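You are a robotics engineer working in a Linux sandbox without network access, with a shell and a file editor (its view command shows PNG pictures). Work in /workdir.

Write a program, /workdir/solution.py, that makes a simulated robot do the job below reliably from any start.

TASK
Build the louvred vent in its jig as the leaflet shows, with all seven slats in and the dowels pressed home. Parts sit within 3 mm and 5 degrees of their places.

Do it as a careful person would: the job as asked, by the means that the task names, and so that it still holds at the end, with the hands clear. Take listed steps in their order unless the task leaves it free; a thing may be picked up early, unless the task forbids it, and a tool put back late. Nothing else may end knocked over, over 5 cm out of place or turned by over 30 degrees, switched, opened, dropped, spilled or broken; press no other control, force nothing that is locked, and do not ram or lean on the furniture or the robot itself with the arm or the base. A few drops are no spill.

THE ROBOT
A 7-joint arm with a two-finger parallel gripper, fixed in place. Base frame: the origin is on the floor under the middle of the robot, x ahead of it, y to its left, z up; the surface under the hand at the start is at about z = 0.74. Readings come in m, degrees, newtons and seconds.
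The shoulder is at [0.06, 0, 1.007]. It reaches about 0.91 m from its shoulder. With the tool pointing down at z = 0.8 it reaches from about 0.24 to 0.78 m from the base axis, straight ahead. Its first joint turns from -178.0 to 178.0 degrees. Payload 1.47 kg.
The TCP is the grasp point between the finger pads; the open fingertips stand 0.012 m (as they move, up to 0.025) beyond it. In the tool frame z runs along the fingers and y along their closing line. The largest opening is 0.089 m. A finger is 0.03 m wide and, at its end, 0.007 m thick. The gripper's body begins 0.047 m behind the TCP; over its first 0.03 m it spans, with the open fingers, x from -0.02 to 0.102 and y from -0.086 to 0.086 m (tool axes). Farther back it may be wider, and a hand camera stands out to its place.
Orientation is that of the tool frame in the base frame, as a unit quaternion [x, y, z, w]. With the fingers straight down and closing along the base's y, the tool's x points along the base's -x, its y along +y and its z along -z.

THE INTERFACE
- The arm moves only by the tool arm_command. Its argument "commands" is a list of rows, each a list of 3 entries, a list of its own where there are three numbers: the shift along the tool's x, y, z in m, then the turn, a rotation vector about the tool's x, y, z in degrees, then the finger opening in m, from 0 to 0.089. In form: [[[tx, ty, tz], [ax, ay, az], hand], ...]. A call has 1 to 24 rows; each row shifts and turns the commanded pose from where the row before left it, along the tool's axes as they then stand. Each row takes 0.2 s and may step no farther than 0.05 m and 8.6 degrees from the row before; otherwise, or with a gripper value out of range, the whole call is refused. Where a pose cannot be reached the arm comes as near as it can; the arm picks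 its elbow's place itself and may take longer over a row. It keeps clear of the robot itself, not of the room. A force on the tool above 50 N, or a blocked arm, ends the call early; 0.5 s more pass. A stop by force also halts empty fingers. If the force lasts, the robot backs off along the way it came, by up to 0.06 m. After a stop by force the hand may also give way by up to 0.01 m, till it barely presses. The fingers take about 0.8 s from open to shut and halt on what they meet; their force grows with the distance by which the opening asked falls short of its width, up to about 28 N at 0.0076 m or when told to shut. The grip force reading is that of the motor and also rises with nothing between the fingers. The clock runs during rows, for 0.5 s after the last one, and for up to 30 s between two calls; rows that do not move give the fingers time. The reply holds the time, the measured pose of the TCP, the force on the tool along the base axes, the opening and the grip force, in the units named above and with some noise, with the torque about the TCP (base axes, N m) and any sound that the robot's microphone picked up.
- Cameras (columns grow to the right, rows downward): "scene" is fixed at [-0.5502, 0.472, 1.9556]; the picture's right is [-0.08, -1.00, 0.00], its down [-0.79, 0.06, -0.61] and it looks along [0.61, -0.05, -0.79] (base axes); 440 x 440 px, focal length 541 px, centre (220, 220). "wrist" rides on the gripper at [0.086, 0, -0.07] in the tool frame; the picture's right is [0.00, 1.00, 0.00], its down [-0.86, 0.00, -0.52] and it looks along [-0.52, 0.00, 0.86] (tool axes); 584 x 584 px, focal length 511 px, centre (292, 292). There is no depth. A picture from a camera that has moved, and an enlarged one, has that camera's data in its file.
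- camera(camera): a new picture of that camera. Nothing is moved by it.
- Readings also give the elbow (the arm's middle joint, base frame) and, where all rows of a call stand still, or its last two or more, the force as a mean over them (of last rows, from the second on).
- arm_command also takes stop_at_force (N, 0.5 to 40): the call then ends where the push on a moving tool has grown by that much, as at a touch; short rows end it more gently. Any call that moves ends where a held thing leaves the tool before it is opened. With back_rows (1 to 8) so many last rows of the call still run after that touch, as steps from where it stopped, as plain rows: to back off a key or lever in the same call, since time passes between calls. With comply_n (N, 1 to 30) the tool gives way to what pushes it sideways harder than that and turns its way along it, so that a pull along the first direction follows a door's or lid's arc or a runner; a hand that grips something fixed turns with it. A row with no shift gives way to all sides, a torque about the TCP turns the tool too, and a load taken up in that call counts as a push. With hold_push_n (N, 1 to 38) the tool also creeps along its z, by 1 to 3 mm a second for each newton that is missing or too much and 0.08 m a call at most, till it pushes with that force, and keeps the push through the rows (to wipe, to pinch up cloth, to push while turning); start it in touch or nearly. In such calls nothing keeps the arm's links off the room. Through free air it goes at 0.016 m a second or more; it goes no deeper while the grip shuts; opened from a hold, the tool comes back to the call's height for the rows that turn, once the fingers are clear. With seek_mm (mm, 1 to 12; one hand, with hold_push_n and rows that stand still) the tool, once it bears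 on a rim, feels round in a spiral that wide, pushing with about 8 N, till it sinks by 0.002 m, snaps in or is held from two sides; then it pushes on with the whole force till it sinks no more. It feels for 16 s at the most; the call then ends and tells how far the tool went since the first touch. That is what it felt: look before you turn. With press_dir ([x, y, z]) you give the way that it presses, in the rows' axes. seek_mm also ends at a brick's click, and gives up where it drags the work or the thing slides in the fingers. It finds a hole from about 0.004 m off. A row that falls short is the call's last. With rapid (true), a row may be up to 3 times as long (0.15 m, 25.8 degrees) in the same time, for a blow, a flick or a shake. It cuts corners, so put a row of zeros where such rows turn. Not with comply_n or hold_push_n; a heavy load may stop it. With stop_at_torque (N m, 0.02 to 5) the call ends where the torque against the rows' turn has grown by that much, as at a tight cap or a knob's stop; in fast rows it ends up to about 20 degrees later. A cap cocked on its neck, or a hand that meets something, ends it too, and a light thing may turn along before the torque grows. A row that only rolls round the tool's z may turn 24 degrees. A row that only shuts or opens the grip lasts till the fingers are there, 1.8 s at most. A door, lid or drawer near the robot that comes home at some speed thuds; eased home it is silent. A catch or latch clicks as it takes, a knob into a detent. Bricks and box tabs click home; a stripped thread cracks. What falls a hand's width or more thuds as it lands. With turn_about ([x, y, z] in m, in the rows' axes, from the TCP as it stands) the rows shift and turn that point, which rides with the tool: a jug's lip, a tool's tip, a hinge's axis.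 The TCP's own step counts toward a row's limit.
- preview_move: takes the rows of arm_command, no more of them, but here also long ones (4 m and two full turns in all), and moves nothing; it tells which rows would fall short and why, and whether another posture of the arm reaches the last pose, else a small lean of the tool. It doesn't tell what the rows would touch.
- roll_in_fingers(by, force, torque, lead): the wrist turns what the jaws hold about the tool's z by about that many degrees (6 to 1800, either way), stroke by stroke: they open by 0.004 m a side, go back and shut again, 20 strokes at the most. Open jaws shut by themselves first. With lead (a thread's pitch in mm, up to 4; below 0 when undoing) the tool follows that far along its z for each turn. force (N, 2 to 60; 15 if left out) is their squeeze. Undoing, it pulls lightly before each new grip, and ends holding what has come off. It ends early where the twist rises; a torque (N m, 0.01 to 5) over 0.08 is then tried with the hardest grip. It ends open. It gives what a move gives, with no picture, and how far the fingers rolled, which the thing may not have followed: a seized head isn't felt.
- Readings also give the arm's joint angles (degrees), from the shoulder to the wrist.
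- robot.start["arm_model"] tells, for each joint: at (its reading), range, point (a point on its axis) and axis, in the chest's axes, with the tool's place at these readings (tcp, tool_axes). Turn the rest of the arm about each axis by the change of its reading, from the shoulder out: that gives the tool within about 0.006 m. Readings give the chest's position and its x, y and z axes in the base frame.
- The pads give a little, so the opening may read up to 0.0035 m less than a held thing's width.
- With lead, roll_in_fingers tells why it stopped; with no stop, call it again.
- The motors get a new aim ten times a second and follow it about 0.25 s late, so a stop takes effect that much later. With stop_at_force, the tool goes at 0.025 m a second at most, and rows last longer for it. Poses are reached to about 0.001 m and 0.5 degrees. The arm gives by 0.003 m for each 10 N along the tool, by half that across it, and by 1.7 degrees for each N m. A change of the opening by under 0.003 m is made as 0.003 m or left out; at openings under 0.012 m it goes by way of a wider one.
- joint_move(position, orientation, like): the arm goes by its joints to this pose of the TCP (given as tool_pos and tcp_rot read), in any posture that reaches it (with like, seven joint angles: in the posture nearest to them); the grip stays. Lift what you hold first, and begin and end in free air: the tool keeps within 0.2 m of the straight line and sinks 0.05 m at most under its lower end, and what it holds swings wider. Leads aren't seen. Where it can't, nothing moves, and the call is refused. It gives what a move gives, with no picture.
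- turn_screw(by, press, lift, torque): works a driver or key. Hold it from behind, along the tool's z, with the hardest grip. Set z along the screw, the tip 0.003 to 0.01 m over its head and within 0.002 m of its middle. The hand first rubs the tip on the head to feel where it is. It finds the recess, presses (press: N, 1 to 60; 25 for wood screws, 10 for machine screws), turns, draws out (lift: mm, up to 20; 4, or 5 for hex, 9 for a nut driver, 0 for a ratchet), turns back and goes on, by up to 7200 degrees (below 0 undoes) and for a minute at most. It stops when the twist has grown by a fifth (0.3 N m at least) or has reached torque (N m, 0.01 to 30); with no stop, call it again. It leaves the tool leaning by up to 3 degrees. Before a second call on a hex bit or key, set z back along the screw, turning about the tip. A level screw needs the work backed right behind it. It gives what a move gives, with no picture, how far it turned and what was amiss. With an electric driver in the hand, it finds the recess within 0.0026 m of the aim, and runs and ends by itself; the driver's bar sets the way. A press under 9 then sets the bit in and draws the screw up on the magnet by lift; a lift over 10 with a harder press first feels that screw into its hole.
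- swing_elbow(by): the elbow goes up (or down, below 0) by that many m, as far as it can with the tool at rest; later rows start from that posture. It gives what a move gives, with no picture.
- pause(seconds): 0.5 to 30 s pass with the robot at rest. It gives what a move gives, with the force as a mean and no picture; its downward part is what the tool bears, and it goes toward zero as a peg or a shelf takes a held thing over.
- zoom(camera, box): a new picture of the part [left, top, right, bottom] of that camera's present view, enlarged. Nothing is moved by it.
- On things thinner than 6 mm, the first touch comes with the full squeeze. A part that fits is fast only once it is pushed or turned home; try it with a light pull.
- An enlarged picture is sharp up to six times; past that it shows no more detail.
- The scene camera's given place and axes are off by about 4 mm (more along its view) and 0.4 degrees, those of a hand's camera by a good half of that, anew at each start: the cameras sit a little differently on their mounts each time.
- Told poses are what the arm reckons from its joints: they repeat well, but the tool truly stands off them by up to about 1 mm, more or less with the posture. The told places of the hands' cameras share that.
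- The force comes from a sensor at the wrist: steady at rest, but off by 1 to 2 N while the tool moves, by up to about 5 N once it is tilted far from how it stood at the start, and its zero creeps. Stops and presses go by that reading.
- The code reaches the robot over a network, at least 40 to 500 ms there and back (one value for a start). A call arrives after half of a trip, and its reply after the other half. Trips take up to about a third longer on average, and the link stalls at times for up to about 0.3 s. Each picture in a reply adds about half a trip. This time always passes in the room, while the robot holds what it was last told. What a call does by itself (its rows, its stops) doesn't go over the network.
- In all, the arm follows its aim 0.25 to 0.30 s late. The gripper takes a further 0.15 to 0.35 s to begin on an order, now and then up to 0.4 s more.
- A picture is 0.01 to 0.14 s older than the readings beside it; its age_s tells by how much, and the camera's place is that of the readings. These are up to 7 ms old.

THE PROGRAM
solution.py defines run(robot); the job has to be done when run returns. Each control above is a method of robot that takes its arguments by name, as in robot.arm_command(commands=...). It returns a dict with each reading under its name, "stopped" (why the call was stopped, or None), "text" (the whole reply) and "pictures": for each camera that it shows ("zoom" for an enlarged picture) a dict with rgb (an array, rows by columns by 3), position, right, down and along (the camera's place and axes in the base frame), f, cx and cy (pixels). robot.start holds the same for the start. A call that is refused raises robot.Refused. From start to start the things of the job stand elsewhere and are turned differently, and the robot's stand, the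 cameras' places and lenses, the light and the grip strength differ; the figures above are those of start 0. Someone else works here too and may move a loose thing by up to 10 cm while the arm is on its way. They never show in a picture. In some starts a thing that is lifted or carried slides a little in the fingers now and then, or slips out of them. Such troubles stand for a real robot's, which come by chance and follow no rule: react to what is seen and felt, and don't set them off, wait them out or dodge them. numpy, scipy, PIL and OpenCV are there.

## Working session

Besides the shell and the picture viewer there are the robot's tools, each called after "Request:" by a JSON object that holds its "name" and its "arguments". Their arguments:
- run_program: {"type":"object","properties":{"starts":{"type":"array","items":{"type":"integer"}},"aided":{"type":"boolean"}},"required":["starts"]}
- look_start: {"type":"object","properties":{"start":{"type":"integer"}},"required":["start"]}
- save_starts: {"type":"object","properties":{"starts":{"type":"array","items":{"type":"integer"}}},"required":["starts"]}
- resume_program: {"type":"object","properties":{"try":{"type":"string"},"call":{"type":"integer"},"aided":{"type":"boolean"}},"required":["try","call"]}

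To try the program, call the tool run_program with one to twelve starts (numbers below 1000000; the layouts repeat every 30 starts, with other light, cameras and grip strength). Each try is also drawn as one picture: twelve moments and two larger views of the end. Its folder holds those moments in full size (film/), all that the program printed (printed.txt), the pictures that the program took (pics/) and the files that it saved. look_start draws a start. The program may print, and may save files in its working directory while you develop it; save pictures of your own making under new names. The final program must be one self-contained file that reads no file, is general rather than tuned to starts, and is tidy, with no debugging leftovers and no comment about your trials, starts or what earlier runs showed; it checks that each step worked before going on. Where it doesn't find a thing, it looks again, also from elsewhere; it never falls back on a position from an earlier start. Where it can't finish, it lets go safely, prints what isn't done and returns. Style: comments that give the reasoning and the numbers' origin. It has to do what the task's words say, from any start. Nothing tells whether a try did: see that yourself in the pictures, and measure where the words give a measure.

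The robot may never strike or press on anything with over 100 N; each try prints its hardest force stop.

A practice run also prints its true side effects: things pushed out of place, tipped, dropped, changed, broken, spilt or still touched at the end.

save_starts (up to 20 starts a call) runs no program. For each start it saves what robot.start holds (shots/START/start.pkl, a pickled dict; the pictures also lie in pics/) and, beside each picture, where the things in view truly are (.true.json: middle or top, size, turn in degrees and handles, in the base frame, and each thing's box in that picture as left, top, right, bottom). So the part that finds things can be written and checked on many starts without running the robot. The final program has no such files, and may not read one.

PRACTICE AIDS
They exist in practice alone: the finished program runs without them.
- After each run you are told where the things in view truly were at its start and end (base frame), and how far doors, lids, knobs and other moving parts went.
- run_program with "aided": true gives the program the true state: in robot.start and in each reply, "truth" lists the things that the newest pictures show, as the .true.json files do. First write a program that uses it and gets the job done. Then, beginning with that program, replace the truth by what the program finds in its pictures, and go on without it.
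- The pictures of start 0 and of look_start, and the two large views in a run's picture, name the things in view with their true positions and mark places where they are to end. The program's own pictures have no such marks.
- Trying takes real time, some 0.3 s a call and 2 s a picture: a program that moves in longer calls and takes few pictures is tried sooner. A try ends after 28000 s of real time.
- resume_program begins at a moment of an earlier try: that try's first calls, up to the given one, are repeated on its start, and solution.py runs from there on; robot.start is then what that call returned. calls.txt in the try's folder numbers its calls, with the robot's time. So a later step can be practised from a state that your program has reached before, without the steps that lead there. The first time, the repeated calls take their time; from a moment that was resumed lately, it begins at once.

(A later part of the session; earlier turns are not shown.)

```bash
cd /workdir && sed -n 300,580p src/g_build.py; cat dev/wrap.py dev/mk.py dev/ed.py
```

```text
        if found is not None:
            self.hold = inv(picture.tool) @ found
            self.grain = Grain(picture, found, kind.half) if kind.red else None
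        return found is not None

    # ------------------------------------------------------------------ building in

    def see_frame(self, picture):
        """Where the jambs show from this very posture, as a small move of the whole frame."""
        if not all(kind.name in self.built for kind in JAMBS.values()):
            return np.eye(4)
        centre = picture.tool @ self.hold
        picture.cover([(centre, self.held.kind.half)], 1.5 * MM)
        centre = pose(pos=centre[:3, 3])
        edges = np.vstack([moved(inv(centre) @ self.built[kind.name].pose, jamb_top(side)) for side, kind in JAMBS.items()])
        screens = boxes_of(thing for thing in self.built.values() if thing.kind in (DOWEL, STRIP))
        T, share, count = fit(edges, centre, [picture], [0.0022, 0.0022, 0.0015, 0, 0, 0.2], RED, screens)
        return T @ inv(centre) if share > 0.35 and count > 15 else np.eye(4)

    def before(self, seat, lie):
        """The hand's pose for a picture of the held part together with its guides."""
        T = seat.backed(seat.frame @ lie @ inv(self.hold), seat.travel + 0.015)
        if seat.kind is STRIP:   # it would hide its dowels, so look from beside them
            return shift(*0.035 * np.sign(apply(inv(self.jig), seat.frame[:3, 3])[1]) * self.jig[:3, 1]) @ T
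        if seat.kind is RAIL:    # its tail shows best over the dark plate
            return shift(*-0.025 * np.sign(T[:3, 0] @ seat.frame[:3, 0]) * seat.frame[:3, 0]) @ T
        return T

    def push(self, seat, home, short):
        """Take the hand to `short` before home; after a touch push on while that gains way."""
        arm, left = self.arm, np.inf
        goal = seat.backed(home, short or -1.5 * MM)
        while True:
            stopped = arm.follow([goal], step=0.003, rest=2, stop_at_force=seat.push)
            before, left = left, (arm.measured[:3, 3] - home[:3, 3]) @ seat.frame[:3, 2]
            if not stopped or before - left < MM or left < short + 1.5 * MM:
                return left

    def enter(self, seat, lie, drift, aim):
        """One try at the seat; returns whether the part is in."""
        arm = self.arm
        frame, tool = drift @ seat.frame @ shift(*np.array(aim) * MM), lie @ inv(self.hold)
        home = frame @ tool
        short = self.planner.release(seat, seat.frame @ tool, self.room(), self.grip, least=0)
        if short is None:
            raise Trouble(f'the {seat.name} has slid too far in the fingers')
        first, *others = (frame @ station @ tool for station in seat.stations(1 if tool[0, 0] > 0 else -1))
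        arm.move(*[seat.backed(first, 0.008)] * 2, first, step=0.012, rest=2)
        idle = np.array(arm.reply['torque'])

        def caught():
            # A part that catches at one end swivels between the pads, which takes 0.3 N m but hardly any force.
            return abs((arm.reply['torque'] - idle) @ home[:3, 1]) > 0.25

        self.engaged = seat
        # The arm lags its aim, so it rests at each corner.
        arm.follow([T for T in others for _ in range(3)], step=0.002, stop_at_force=seat.push)
        entered = (arm.measured[:3, 3] - home[:3, 3]) @ frame[:3, 2] < seat.travel - 2.5 * MM and not caught()
        if entered:
            self.push(seat, home, short)
            entered = not (short and caught())
        picture = self.snap()
        self.see_hold(picture)
        along, across, angle = seat.error(inv(drift) @ picture.tool @ self.hold)
        if seat.kind is RAIL and along < seat.travel - 0.015 and angle < 2.5:
            return True   # both tails are in; if it sticks it would lift the jambs, so it is pressed home instead
        return entered and along < seat.least + 0.003 and across < 0.004 and angle < 2.5

    def back_out(self):
        """Draw the held part out of its guides; returns False if it is stuck there."""
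        arm, seat = self.arm, self.engaged
        by = seat.foot(seat.frame @ seat.lies[0]) + seat.travel + 0.012 - seat.foot(arm.aim @ self.hold)
        if arm.follow([seat.backed(arm.aim, by)], step=0.004, stop_at_force=20):
            return False
        self.engaged = None
        return True

    def insert(self, seat, lie):
        """Take the held part into its seat."""
        for aim in AIMS:
            picture = self.snap()
            if not self.see_hold(picture):
                raise Trouble(f'the {seat.kind.name} is not seen in the fingers')
            if self.enter(seat, lie, self.see_frame(picture), aim) or not self.back_out():
                return
            self.arm.move(self.before(seat, lie), step=0.008, rest=1)
            self.arm.take_posture(self.arm.joints)
        raise Trouble(f'the {seat.name} does not go in')

    def insert_dowel(self, seat, lie):
        """The pads hide how a dowel lies in them, so it feels for its hole. Once in, it would lift the jamb if pulled."""
        arm, way = self.arm, seat.frame[:3, 2]
        home = self.see_frame(self.snap()) @ seat.frame @ lie @ inv(self.hold)
        arm.move(seat.backed(home, seat.travel + 0.009), step=0.006, rest=1)
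        self.engaged = seat
        sank = arm.seek(-way, seat.push)
        if not self.holds() or not sank and (arm.measured[:3, 3] - home[:3, 3]) @ way > seat.least:
            raise Trouble(f'the {seat.name} does not go in')

    def let_go(self, way):
        """Open a little and draw the fingers back the way they came."""
        arm = self.arm
        self.held.pose = arm.measured @ self.hold
        arm.set_fingers(self.grip.loose)
        self.held = self.engaged = None
        arm.follow([shift(*way * 0.035) @ arm.aim], step=0.009)

    def press(self, seat, spot, start, force):
        """Push a spot (in the seat's frame) home with the shut fingers; returns how far it stays short."""
        arm, hand = self.arm, Hand(0)
        room = self.room()
        point = apply(seat.frame, spot)
        options = []
        for a in range(0, 360, 90):
            T = flat(*point, heading(self.jig[:3, 0]) + a) @ DOWN @ shift(z=-tip(0))
            q = self.planner.posture(T, room)
            if q is not None and room.gap(raised(T, 0.002), hand) > 0:
                options.append((self.kinematics.strain(q) + abs(q[6] - arm.joints[6]) / 400, a, T))
        if not options:
            raise Trouble(f'the fingers cannot get at the {seat.name}')
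        home = min(options, key=lambda option: option[:2])[2]
        arm.opening = 0
        self.travel(seat.backed(home, start + 0.008), 0.085)
        way, idle = seat.frame[:3, 2], np.array(arm.reply['ft_force'])
        arm.follow([seat.backed(home, -0.004)], step=0.002, stop_at_force=4)
        # The arm gives sideways under a push, by up to 0.4 of it, which would cock and wedge a dowel.
        # So push on in small steps and steer the side force out.
        for _ in range(30):
            felt = np.array(arm.reply['ft_force']) - idle
            left = (arm.measured[:3, 3] - home[:3, 3]) @ way
            if felt @ way > force or left < -2.5 * MM or arm.follow(
                    [shift(*0.35 * MM * (felt - way * (felt @ way)) - 0.002 * way) @ arm.aim], rest=2):
                break
        arm.follow([seat.backed(home, max(left, 0) + by) for by in (0.003, 0.02)], step=0.008)
        return left

    def free_spots(self, thing):
        """Seats on the bare bench, the handiest first: at an easy reach, and near the jig."""
        kind, room = thing.kind, self.room(thing)
        spots = [flat(*apply(self.bench, (x, y, 0)) + [0, 0, kind.half[2]], heading(self.jig[:3, 0]) + a)
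                 for x in np.arange(*BENCH[0], 0.04) for y in np.arange(*BENCH[1], 0.04) for a in range(0, 180, 30)]
        spots.sort(key=lambda T: 3 * abs(self.kinematics.radius(T[:3, 3]) - 0.42) + apart(T, self.jig)[0])
        for T in spots:
            points = apply(T, kind.points)
            on_bench = apply(inv(self.bench), points)[:, :2, None] - BENCH
            if (on_bench * [1, -1]).min() > 0.04 and gap(points, room.boxes) > 0.025:
                yield Seat('bench', kind, T, [np.eye(4), turn('z', 180)], 0.004)

    def set_down(self, T):
        """Lower the held part to T, or till something bears it if it has slid in the fingers."""
        thing, home = self.held, T @ inv(self.hold)
        self.travel(raised(home, 0.035))
        if not self.arm.follow([raised(home, -0.012)], step=0.002, stop_at_force=3):
            raise Trouble(f'the bench was not felt under the {thing.kind.name}')
        self.let_go(T[:3, :3] @ self.grip.way)
        thing.pose = pose(T[:3, :3], [*thing.pose[:2, 3], T[2, 3]])
        self.loose.append(thing)

    def stage(self, things, seat):
        """Move one of these parts, none of which can be built in from where it lies, to a place from where it can."""
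        planner, kind = self.planner, seat.kind
        for thing in things:
            room, options = self.room(thing), []
            takes = list(itertools.islice(planner.takes(thing, CARRYING_GRIPS[kind], room), 8))
            for spot in itertools.islice(self.free_spots(thing), 150 * bool(takes)):
                there = planner.transfer(takes, spot, room)
                onward = there and planner.transfer(planner.takes(Thing(kind, spot.frame), FITTING_GRIPS[kind], room), seat, room)
                if onward:
                    options.append((there[0] + onward[0], spot, *there[1:]))
                if len(options) > 5:
                    break
            if options:
                _, spot, grip, lie = min(options, key=lambda option: option[0])
                self.pick(thing, grip)
                return self.set_down(spot.frame @ lie)
        if kind is not STRIP:
            raise Trouble(f'no grip takes a {kind.name} from where it lies')
        self.rake_in(things[0])

    def rake_in(self, strip):
        room, options = self.room(), []
        for rake, along in itertools.product(RAKES, np.arange(-0.16, 0.161, 0.04)):
            T = strip.pose @ shift(along) @ rake.tool
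            inward = -T[:3, 0] * [1, 1, 0] / np.linalg.norm(T[:2, 0])
            if inward @ (T[:3, 3] - self.kinematics.shoulder) < 0:
                cost, _ = self.planner.stand(T, room, bare_hand(OPEN))
                options.append((rake.cost + cost + abs(along) / 0.04, T, inward))
        cost, T, inward = min(options, key=lambda option: option[0])
        if cost == np.inf:
            raise Trouble('a cover strip is out of reach')
        arm = self.arm
        self.hover(T)
        if not arm.follow([raised(T, 0.03), T], step=0.005, stop_at_force=4):
            arm.follow([shift(*inward * 0.09) @ T], step=0.005, stop_at_force=6)
        arm.follow([shift(*-inward * 0.006) @ arm.aim, raised(arm.aim, 0.06)], step=0.01)
        self.take_stock()

    def plan(self, seat):
        """The handiest loose part for the seat, its grip and how it is to lie there."""
        for _ in range(3):
            things = sorted((thing for thing in self.loose if thing.kind is seat.kind),
                            key=lambda thing: self.kinematics.radius(thing.pose[:3, 3]))
            if not things:
                raise Trouble(f'no {seat.kind.name} is to be found')
            for thing in things:
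                room = self.room(thing)
                plan = self.planner.transfer(self.planner.takes(thing, FITTING_GRIPS[seat.kind], room), seat, room)
                if plan:
                    return thing, *plan[1:]
            self.stage(things, seat)
        raise Trouble(f'no grip takes a {seat.kind.name} to its place')

    def build_in(self, kind, place):
        seat = self.seat(kind, place)
        if seat.name not in self.built:
            thing, grip, lie = self.plan(seat)
            self.pick(thing, grip)
            self.travel(self.before(seat, lie))
            (self.insert_dowel if kind is DOWEL else self.insert)(seat, lie)
            self.let_go(seat.frame[:3, 2])
            left = seat.error(thing.pose)[0]
            thing.pose = seat.frame @ lie
            self.built[seat.name] = thing
            if kind.red and left > 2 * MM:
                self.press(seat, (0, 0, kind.half[2]), left, 25)
        if kind is DOWEL:
            # The press fit takes 10 to 14 N; it is felt to be home where a harder push gains no more way.
            left = seat.least
            for force in (28, 36):
                left = self.press(seat, (0, 0, kind.half[0]), left, force)
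                if left < 1.5 * MM:
                    break
            if left > 2.8 * MM:
                raise Trouble(f'the {seat.name} stands {left / MM:.0f} mm proud')
        for _ in range(3):
            left = self.check(kind, place)
            if left < 2 * MM:
                return
            if kind is SLAT:   # its own weight has not taken it all the way
                self.press(seat, (0, -0.0028, SLAT_HALF[2] - 0.0006), left, 10)
        raise Trouble(f'the {seat.name} stays {left / MM:.0f} mm short of home')

    def check(self, kind, place):
        """How far a part that was let go of shows from home; it is struck off the list if no picture shows it there."""
        across = apply(inv(self.jig), self.seat(kind, place).frame[:3, 3])[1]
        first = np.sign(across) if abs(across) > 0.03 else -np.sign(self.arm.joints[6])
        for side in (first, -first):
            pictures = self.look_into_jig(side)
            seat = self.seat(kind, place)
            left = self.see_seated(seat, pictures)
            if left is not None:
                return left
        del self.built[seat.name]
        raise Trouble(f'the {seat.name} is not seen in its place')

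    def recover(self):
        """After a trouble: put back what is still in the hand, and look at everything afresh."""
        arm = self.arm
        with contextlib.suppress(Trouble):
            arm.follow([arm.aim])
            if self.holds() and (not self.engaged or self.back_out()):
                self.set_down(self.held.pose)
        if self.held:
            self.let_go(self.engaged.frame[:3, 2] if self.engaged else np.array([0, 0, 1]))
        self.rise(0.04)
        self.take_stock()

    def prepare(self):
        self.find_jig()
        pictures = self.survey()
        self.leaflet = find_leaflet(pictures, self.bench, AREA)
        self.feel_plate()
        self.calibrate()
        self.take_stock(pictures)


STEPS = ([(JAMBS[side], side) for side in (1, -1)] + [(RAIL, end) for end in (-1, 1)] + [(SLAT, k) for k in range(7)]
         + [(DOWEL, (side, end)) for side in (1, -1) for end in (-1, 1)] + [(STRIP, (side, 0)) for side in (1, -1)])


# ================= dev instrumentation
import pickle,time,traceback,builtins
np.set_printoptions(precision=2,suppress=True,linewidth=200)
LOG=[]; NCALL=[0]; TXT=[]
def print(*a): TXT.append(' '.join(str(x) for x in a))
def P6(T): return np.r_[T[:3,3]*1e3,np.degrees(rotvec(T))].round(2)
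def P4(T): return np.r_[T[:3,3]*1e3,heading(T[:3,0])].round(1)
_init=Picture.__init__
def _pinit(self,data,camera):
    _init(self,data,camera); self.n=len(LOG); LOG.append(dict(data=data,fits=[],call=NCALL[0]))
Picture.__init__=_pinit
_fit=fit
def fit(edges,guess,pictures,spread,tint=WOOD,screens=(),camera_spread=None):
    r=_fit(edges,guess,pictures,spread,tint,screens,camera_spread)
    who=sys._getframe(1).f_code.co_name
    if who not in('find_things','jamb_like','find_leaflet','find_slat_block','<listcomp>','fit_closely'):
        print('    fit',who,'pic',pictures[0].n,'d',P6(inv(guess)@r[0]),'share %.2f n %d'%r[1:])
        for p in pictures: LOG[p.n]['fits'].append(dict(who=who,edges=edges.astype(np.float32),guess=guess,T=r[0],spread=spread,tint=tint,screens=screens,err=p.camera.error,gain=p.camera.gain.copy(),mask=np.packbits(np.isnan(p.rgb[...,0]))))
    return r
import sys
class Spy:
    def __init__(s,r): s.r=r; s.start=r.start; s.Refused=r.Refused
    def __getattr__(s,n):
        def f(**k):
            NCALL[0]+=1; r=getattr(s.r,n)(**k)
            if n=='arm_command' and (len(k)>1 or r['stopped'] or sys._getframe(3).f_code.co_name=='enter'): print('    call',NCALL[0],'t',r['time_s'],'F',r['ft_force'],'M',r['torque'],'w',r['width'],(r['stopped'] or '')[:70])
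            if 'short' in r['text'] or 'reach' in r['text'] or 'thud' in r['text'] or (r['stopped'] and 'as much as' not in r['stopped']) or 'sound' in r['text']: print('    TEXT',NCALL[0],r['text'].split('elbow:')[-1][:400].replace('\n',' | '))
            return r
        return f
def _trace(name,after=None):
    f=getattr(Builder,name)
    def g(self,*a,**k):
        r=f(self,*a,**k)
        if after: after(self,r,*a)
        return r
    setattr(Builder,name,g)
_trace('travel',lambda s,r,*a:print('    at',P4(s.arm.aim),'q',s.arm.joints.round().astype(int),'off',P6(inv(s.arm.aim)@s.arm.measured)[:3]))
_trace('calibrate',lambda s,r:print('JIG',P4(s.jig),'cam',P6(s.camera.error)))
_trace('take_stock',lambda s,r,*a:print('STOCK',[(t.kind.name,*P4(t.pose).round().astype(int).tolist()) for t in s.loose],None if s.leaflet is None else P4(s.leaflet)))
_trace('pick',lambda s,r,t,g:print('  picked',t.kind.name,'grip',P6(g.tool),'cost',round(g.cost,2),'w',s.arm.reply['width']))
_trace('enter',lambda s,r,seat,lie,drift,aim:print('  entered',r,'aim',aim,'drift',(P6(inv(seat.frame)@drift@seat.frame))[[0,1,2,5]]))
_trace('insert_dowel',lambda s,r,seat,lie:print('  entered True dowel',P6(inv(seat.frame)@s.arm.measured@s.hold)[:3]))
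_trace('back_out',lambda s,r:print('  backed out',r))
_sh=Builder.see_hold
def _see_hold(s,pic):
    h=s.hold; pv=shift(*s.grip.pivot); r=_sh(s,pic)
    if s.held.kind is not DOWEL: print('    hold pic',pic.n,r,P6(inv(h@pv)@s.hold@pv)[[0,1,2,4]])
    return r
Builder.see_hold=_see_hold
_gl=Grain.locate
def _loc(s,pic,guess,pivot):
    r=_gl(s,pic,guess,pivot); pv=shift(*pivot); print('    grain %.2f'%r[1],P6(inv(guess@pv)@r[0]@pv)[[0,2,4]]); return r
Grain.locate=_loc
_fc=fit_closely
def fit_closely(edges,guess,picture,spread,tint,screens=()):
    r=_fc(edges,guess,picture,spread,tint,screens); who=sys._getframe(1).f_code.co_name
    if who=='pick' or r is None: print('    close',who,'pic',picture.n,None if r is None else P6(inv(guess)@r))
    LOG[picture.n]['fits'].append(dict(who=who,edges=edges.astype(np.float32),guess=guess,T=guess if r is None else r,spread=spread,tint=tint,screens=screens,err=picture.camera.error,gain=picture.camera.gain.copy(),mask=np.packbits(np.isnan(picture.rgb[...,0]))))
    return r
_trace('press',lambda s,r,*a:print('  pressed, left %.1f'%(r*1e3)))
_trace('check',lambda s,r,*a:print('  checked, left %.1f'%(r*1e3)))
_err=Seat.error
def _e(self,T):
    r=_err(self,T)
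    if sys._getframe(1).f_code.co_name=='enter': print('    seat error %.1f %.1f %.1f'%(r[0]*1e3,r[1]*1e3,r[2]))
    return r
Seat.error=_e
_trace('feel_plate',lambda s,r:print('LEVEL',s.level))
_trace('set_down',lambda s,r,*a:print('  set down',P4(s.loose[-1].pose)))
_trace('look_into_jig',lambda s,r,*a:print('  frame',[(n,P4(inv(s.jig)@t.pose)) for n,t in s.built.items() if 'jamb' in n]))
def save_state(b,name):
    th=lambda t:(t.kind.name,t.pose)
    pickle.dump(dict(call=NCALL[0],err=b.camera.error,gain=b.camera.gain,level=b.level,jig=b.jig,leaflet=b.leaflet,loose=[th(t) for t in b.loose],built={n:th(t) for n,t in b.built.items()},aim=b.arm.aim,opening=b.arm.opening,model=MODEL[0]),open(name,'wb'))
def load_state(b,d):
    K={k.name:k for k in KINDS}; th=lambda t:Thing(K[t[0]],t[1])
    b.camera.error,b.level,b.jig,b.leaflet=d['err'],d['level'],d['jig'],d['leaflet']; b.loose=[th(t) for t in d['loose']]; b.built={n:th(t) for n,t in d['built'].items()}
    b.camera.gain=d['gain']
    b.arm.aim,b.arm.opening=d['aim'],d['opening']; NCALL[0]=d['call']
MODEL=[None]; SKIP=()
def run(robot):
    robot=Spy(robot); t0=time.time()
    if STATE: robot.start={**robot.start,**STATE['model']}
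    MODEL[0]={k:robot.start[k] for k in('arm_model','chest position')}
    b=Builder(robot)
    try:
        if STATE: load_state(b,STATE)
        else: b.prepare()
        if EXTRA: EXTRA(b)
        for i,(kind,place) in enumerate(STEPS):
            if not FIRST<=i<LAST or i in SKIP: continue
            save_state(b,'state%d.pkl'%i); print('STEP',i,kind.name,place,'call',NCALL[0],'t',b.arm.reply['time_s'],'real',round(time.time()-t0))
            for attempt in range(4):
                try: b.build_in(kind,place); break
                except Trouble as e:
                    print('TROUBLE',e,'call',NCALL[0],'w',b.arm.reply['width'],P4(b.arm.measured)); b.robot.camera(camera='scene'); b.snap(); b.recover()
            else: print('Not done',i); break
        save_state(b,'state%d.pkl'%LAST); print('END call',NCALL[0],'t',b.arm.reply['time_s'],'real',round(time.time()-t0))
    except Exception: print(traceback.format_exc())
    pickle.dump(LOG,open('log.pkl','wb')); open('log.txt','w').write('\n'.join(TXT)+'\n')
    builtins.print('; '.join(t[:70] if t[:3]!='Tra' else t[-120:] for t in TXT if t[:3] in('TRO','Tra','END','Not'))[:600])
import sys,glob,pickle
# mk.py final | mk.py first last [run]
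src=''.join(open(f).read() for f in sorted(glob.glob('/workdir/src/*.py')))
if sys.argv[1]!='final':
    first,last=int(sys.argv[1]),int(sys.argv[2]); st=None
    if len(sys.argv)>3:
        r=sys.argv[3].split(':'); d=glob.glob('/workdir/runs/%03d_start%s'%(int(r[0]),r[1] if r[1:] else '*'))[0]; st=open(d+'/state%d.pkl'%first,'rb').read(); print(d,'call',pickle.loads(st)['call'])
    src+=open('/workdir/dev/wrap.py').read()+'\nFIRST,LAST=%d,%d\nSTATE=%s\n'%(first,last,'pickle.loads(%r)'%st if st else None)
    src+=open(sys.argv[4]).read() if len(sys.argv)>4 else 'EXTRA=None\n'
open('/workdir/solution.py','w').write(src)
def sub(f,a,b,n=1):
    s=open(f).read(); assert s.count(a)>=1,(f,a); open(f,'w').write(s.replace(a,b) if n==0 else s.replace(a,b,n))
def cut(f,a,b,new):
    s=open(f).read(); i=s.index(a); j=s.index(b,i); open(f,'w').write(s[:i]+new+s[j:])
A,B,C,D,E,F,G=['/workdir/src/'+n+'.py' for n in('a_head','b_arm','c_eyes','d_parts','e_find','f_plan','g_build')]
W='/workdir/dev/wrap.py'
```

```bash
cd /workdir && cat dev/x5.py; cat dev/sum.sh; cat dev/lib.py dev/ov.py dev/sets.py | head -120; ls runs | tail -40
```

```text
EXTRA=None; SKIP=range(4,11)
def truth(b,tag,seat=None):
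    r=b.robot.camera(camera='wrist'); tool=Picture(r['pictures']['wrist'],b.camera).tool; T=tool@b.hold
    ax=tool[:3,0]*[1,1,0]; ax/=np.linalg.norm(ax); F=np.array([ax,np.cross([0,0,1],ax),[0,0,1]])
    c=[t for t in r['truth'] if t['name']=='dowel']; out=''
    if c:
        t=min(c,key=lambda t:np.linalg.norm(t['centre']-T[:3,3])); out='dowel true-believed %s tilt %s yaw %.0f'%((F@(t['centre']-T[:3,3])*1e3).round(1),t['tilt'],wrap(t['yaw']-heading(ax)))
    if seat:
        side=1 if 'left' in seat.name else -1; J=b.built[JAMBS[side].name].pose
        for t in r['truth']:
            if t['name']=='jamb' and np.linalg.norm(t['centre']-J[:3,3])<.02: out+=' jamb %s yaw %.1f'%((F@(t['centre']-J[:3,3])*1e3).round(1),(t['yaw']-heading(J[:3,0])+90)%180-90)
    print('  DW',tag,out)
_pk=Builder.pick
def _pick(s,t,g):
    _pk(s,t,g)
    if t.kind is DOWEL: print('  DW sunk %.1f'%(s.sunk*1e3),'hold',P6(s.hold@g.tool)); truth(s,'lifted')
Builder.pick=_pick
def insert_dowel(self,seat,lie):
    arm,way=self.arm,seat.frame[:3,2]
    drift=self.see_frame(self.snap()); truth(self,'hover',seat)
    home=drift@seat.frame@lie@inv(self.hold)
    ax=home[:3,0]*[1,1,0]; ax/=np.linalg.norm(ax); F=np.array([ax,np.cross([0,0,1],ax),[0,0,1]])
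    print('  DW drift',(F@((drift@seat.frame)[:3,3]-seat.frame[:3,3])*1e3).round(1))
    self.engaged=seat
    for off in (0,2.7,-2.7,5.4,-5.4):
        arm.move(shift(*ax*off*MM)@seat.backed(home,seat.travel+0.004),step=0.006,rest=3)
        idle=np.array(arm.reply['ft_force']); stuck=0
        for i in range(30):
            felt=np.array(arm.reply['ft_force'])-idle; at=arm.measured[:3,3]-home[:3,3]; left=at@way
            if felt@way>0.8 or i%4==0: print('    DW step',i,'at',(F@at*1e3).round(1),'felt',(F@felt).round(1))
            stuck+=felt@way>3
            if left<seat.most+1.5*MM or stuck>(3 if left>seat.least else 0): break
            arm.follow([shift(*0.35*MM*(felt-way*(felt@way))-way*np.clip(0.3*(4-felt@way),-1,1)*MM)@arm.aim],rest=2)
        print('  DW off',off,'end',(F@at*1e3).round(1),'felt',(F@felt).round(1)); truth(self,'end',seat)
        if left<seat.least: return
        arm.move(seat.backed(arm.aim,0.006))
    raise Trouble('dowel does not go in')
Builder.insert_dowel=insert_dowel
#!/bin/bash
# sum.sh RUN : one line per start
for d in /workdir/runs/$(printf %03d $1)_start*; do echo -n "== ${d##*start}:"; grep -E "STEP|entered|TROUBLE|set down|Traceback|END|Not done" $d/log.txt | awk '/STEP/{printf " %s",$2; next} /entered True/{next} /entered False/{printf "x"; next} /set down/{printf "d"; next} /END/{printf " END %s",$5; next} {s=$0; sub(/TROUBLE (the )?/,"",s); sub(/ w 0.*/,"",s); sub(/ call /,"@",s); printf "[%s]", s}'; echo; done
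import glob,pickle,sys,time,json
for f in sorted(glob.glob('/workdir/src/*.py')): exec(compile(open(f).read(),f,'exec'))
np.set_printoptions(precision=3,suppress=True,linewidth=200)
sys.path.insert(0,'/workdir/dev')
from meas import hcat,vcat,show,grid
def rundir(n): return glob.glob('/workdir/runs/%03d_start%s'%(int(str(n).split(':')[0]),(str(n).split(':')+['*'])[1]))[0]
def load(n): return pickle.load(open(rundir(n)+'/log.pkl','rb'))
def P6(T): return np.r_[T[:3,3]*1e3,np.degrees(rotvec(T))].round(2)
def P4(T): return np.r_[T[:3,3]*1e3,heading(T[:3,0])].round(2)
def overlay(pic,items,k=1,crop=None):
    im=u8(pic.rgb)
    im=cv2.resize(im,None,fx=k,fy=k,interpolation=cv2.INTER_CUBIC)
    for e,T in items:
        p=pic.profiles(moved(T,e),np.linspace(-.001,.001,5),WOOD,())[0]
        for u,v in (pic.pixels(p)+.5)*k-.5:
            if 0<=u<im.shape[1]-1 and 0<=v<im.shape[0]-1: cv2.circle(im,(int(round(u)),int(round(v))),0 if k<2 else 1,(0,255,255),-1)
    if crop: im=im[crop[1]*k:crop[3]*k,crop[0]*k:crop[2]*k]
    return np.ascontiguousarray(im)
def ortho(pic,F,ru,rv,res):
    a,b=np.meshgrid(np.arange(ru[0],ru[1],res),np.arange(rv[0],rv[1],res))
    uv=pic.pixels(apply(F,np.dstack([a,b,0*a]))).astype(np.float32)
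    return cv2.remap(u8(pic.rgb),uv[...,0],uv[...,1],cv2.INTER_LINEAR)
def u8(a): return np.where(np.isfinite(a),a,np.float32([0,0,70])).astype(np.uint8)
# ov.py run 'pic list' cols [k] [crop]
exec(open('/workdir/dev/lib.py').read())
def getpic(e,f=None):
    cam=Camera(); p=Picture(e['data'],cam)
    if f is not None:
        cam.error=f['err']; cam.gain=f.get('gain',np.ones(3)); p.rgb[np.unpackbits(f['mask'])[:p.rgb[...,0].size].reshape(p.rgb.shape[:2])>0]=np.nan
    return p
def draw(e,k=1,crop=None):
    im=cv2.resize(e['data']['rgb'],None,fx=k,fy=k,interpolation=cv2.INTER_CUBIC)
    last={}
    for f in e['fits']: last[(f['who'],tuple(np.round(f['guess'][:3,3],2)))]=f
    for f in last.values():
        p=getpic(e,f); pt,ac,px,dr=p.profiles(moved(f['T'],f['edges'].astype(float)),np.linspace(-.001,.001,11),f['tint'],f['screens'])
        for (u,v),d in zip((p.pixels(pt)+.5)*k-.5,dr): cv2.circle(im,(int(round(u)),int(round(v))),0 if k<1.4 else 1,(0,255,255) if d[3:8].max()>16 else (255,0,255),-1)
    if crop: im=im[int(crop[1]*k):int(crop[3]*k),int(crop[0]*k):int(crop[2]*k)]
    return np.ascontiguousarray(im)
if __name__=='__main__' and len(sys.argv)>3:
    L=load(sys.argv[1]); idx=eval(sys.argv[2]); c=int(sys.argv[3]); k=float(sys.argv[4]) if len(sys.argv)>4 else 1; crop=eval(sys.argv[5]) if len(sys.argv)>5 else None
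    ims=[draw(L[i],k,crop) for i in idx]; show(vcat([hcat(ims[i:i+c]) for i in range(0,len(ims),c)]))
exec(open('/workdir/dev/lib.py').read())
import os
SETS={0:'15:0',3:'15:3',**{k:'16:%d'%k for k in (1,4,5,6,7,8,9,10,11,13,15,19)}}
def truth(i):
    out=[]
    for f in glob.glob(f'/workdir/shots/{i%30}/pics/*.true.json'):
        for t in json.load(open(f))['things']:
            if not any(np.linalg.norm(np.array(t['centre'])-o[1])<.003 for o in out): out.append((t['name'],np.array(t['centre']),t['yaw']))
    return out
def wrist(e,cam):
    p=Picture(e['data'],cam); p.cover(placed(p.tool,finger_boxes(OPEN)),1.5*MM); return p
def getset(k):
    L=load(SETS[k]); cal=[i for i,e in enumerate(L) if any(f['who']=='calibrate' for f in e['fits'])]
    f=[f for f in L[cal[0]]['fits'] if f['who']=='calibrate'][-1]; cam=Camera(); cam.error=f['err']
    stops=apply(f['T'],[[(x,y,0.0135) for y in np.linspace(-0.06,0.06,25)] for x in (-0.159,0.159)])
    cam.gain*=JIG_WOOD/np.nanmedian(np.vstack([wrist(L[i],cam).sample(stops,np.eye(3)).reshape(-1,3) for i in cal]),0)
    return L,cam,f['T'],[e for e in L[1:cal[0]]][-8:],[L[i] for i in cal]
016_start7
016_start8
016_start9
017_start0
017_start1
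017_start10
017_start11
017_start13
017_start15
017_start19
017_start3
017_start4
017_start7
017_start8
017_start9
018_start12
019_start12
020_start12
021_start1
021_start10
021_start7
021_start8
022_start8
023_start0
023_start11
023_start13
023_start14
023_start15
023_start19
023_start2
023_start3
023_start4
023_start5
023_start6
023_start9
024_start4
025_start0
025_start4
025_start5
025_start8
```

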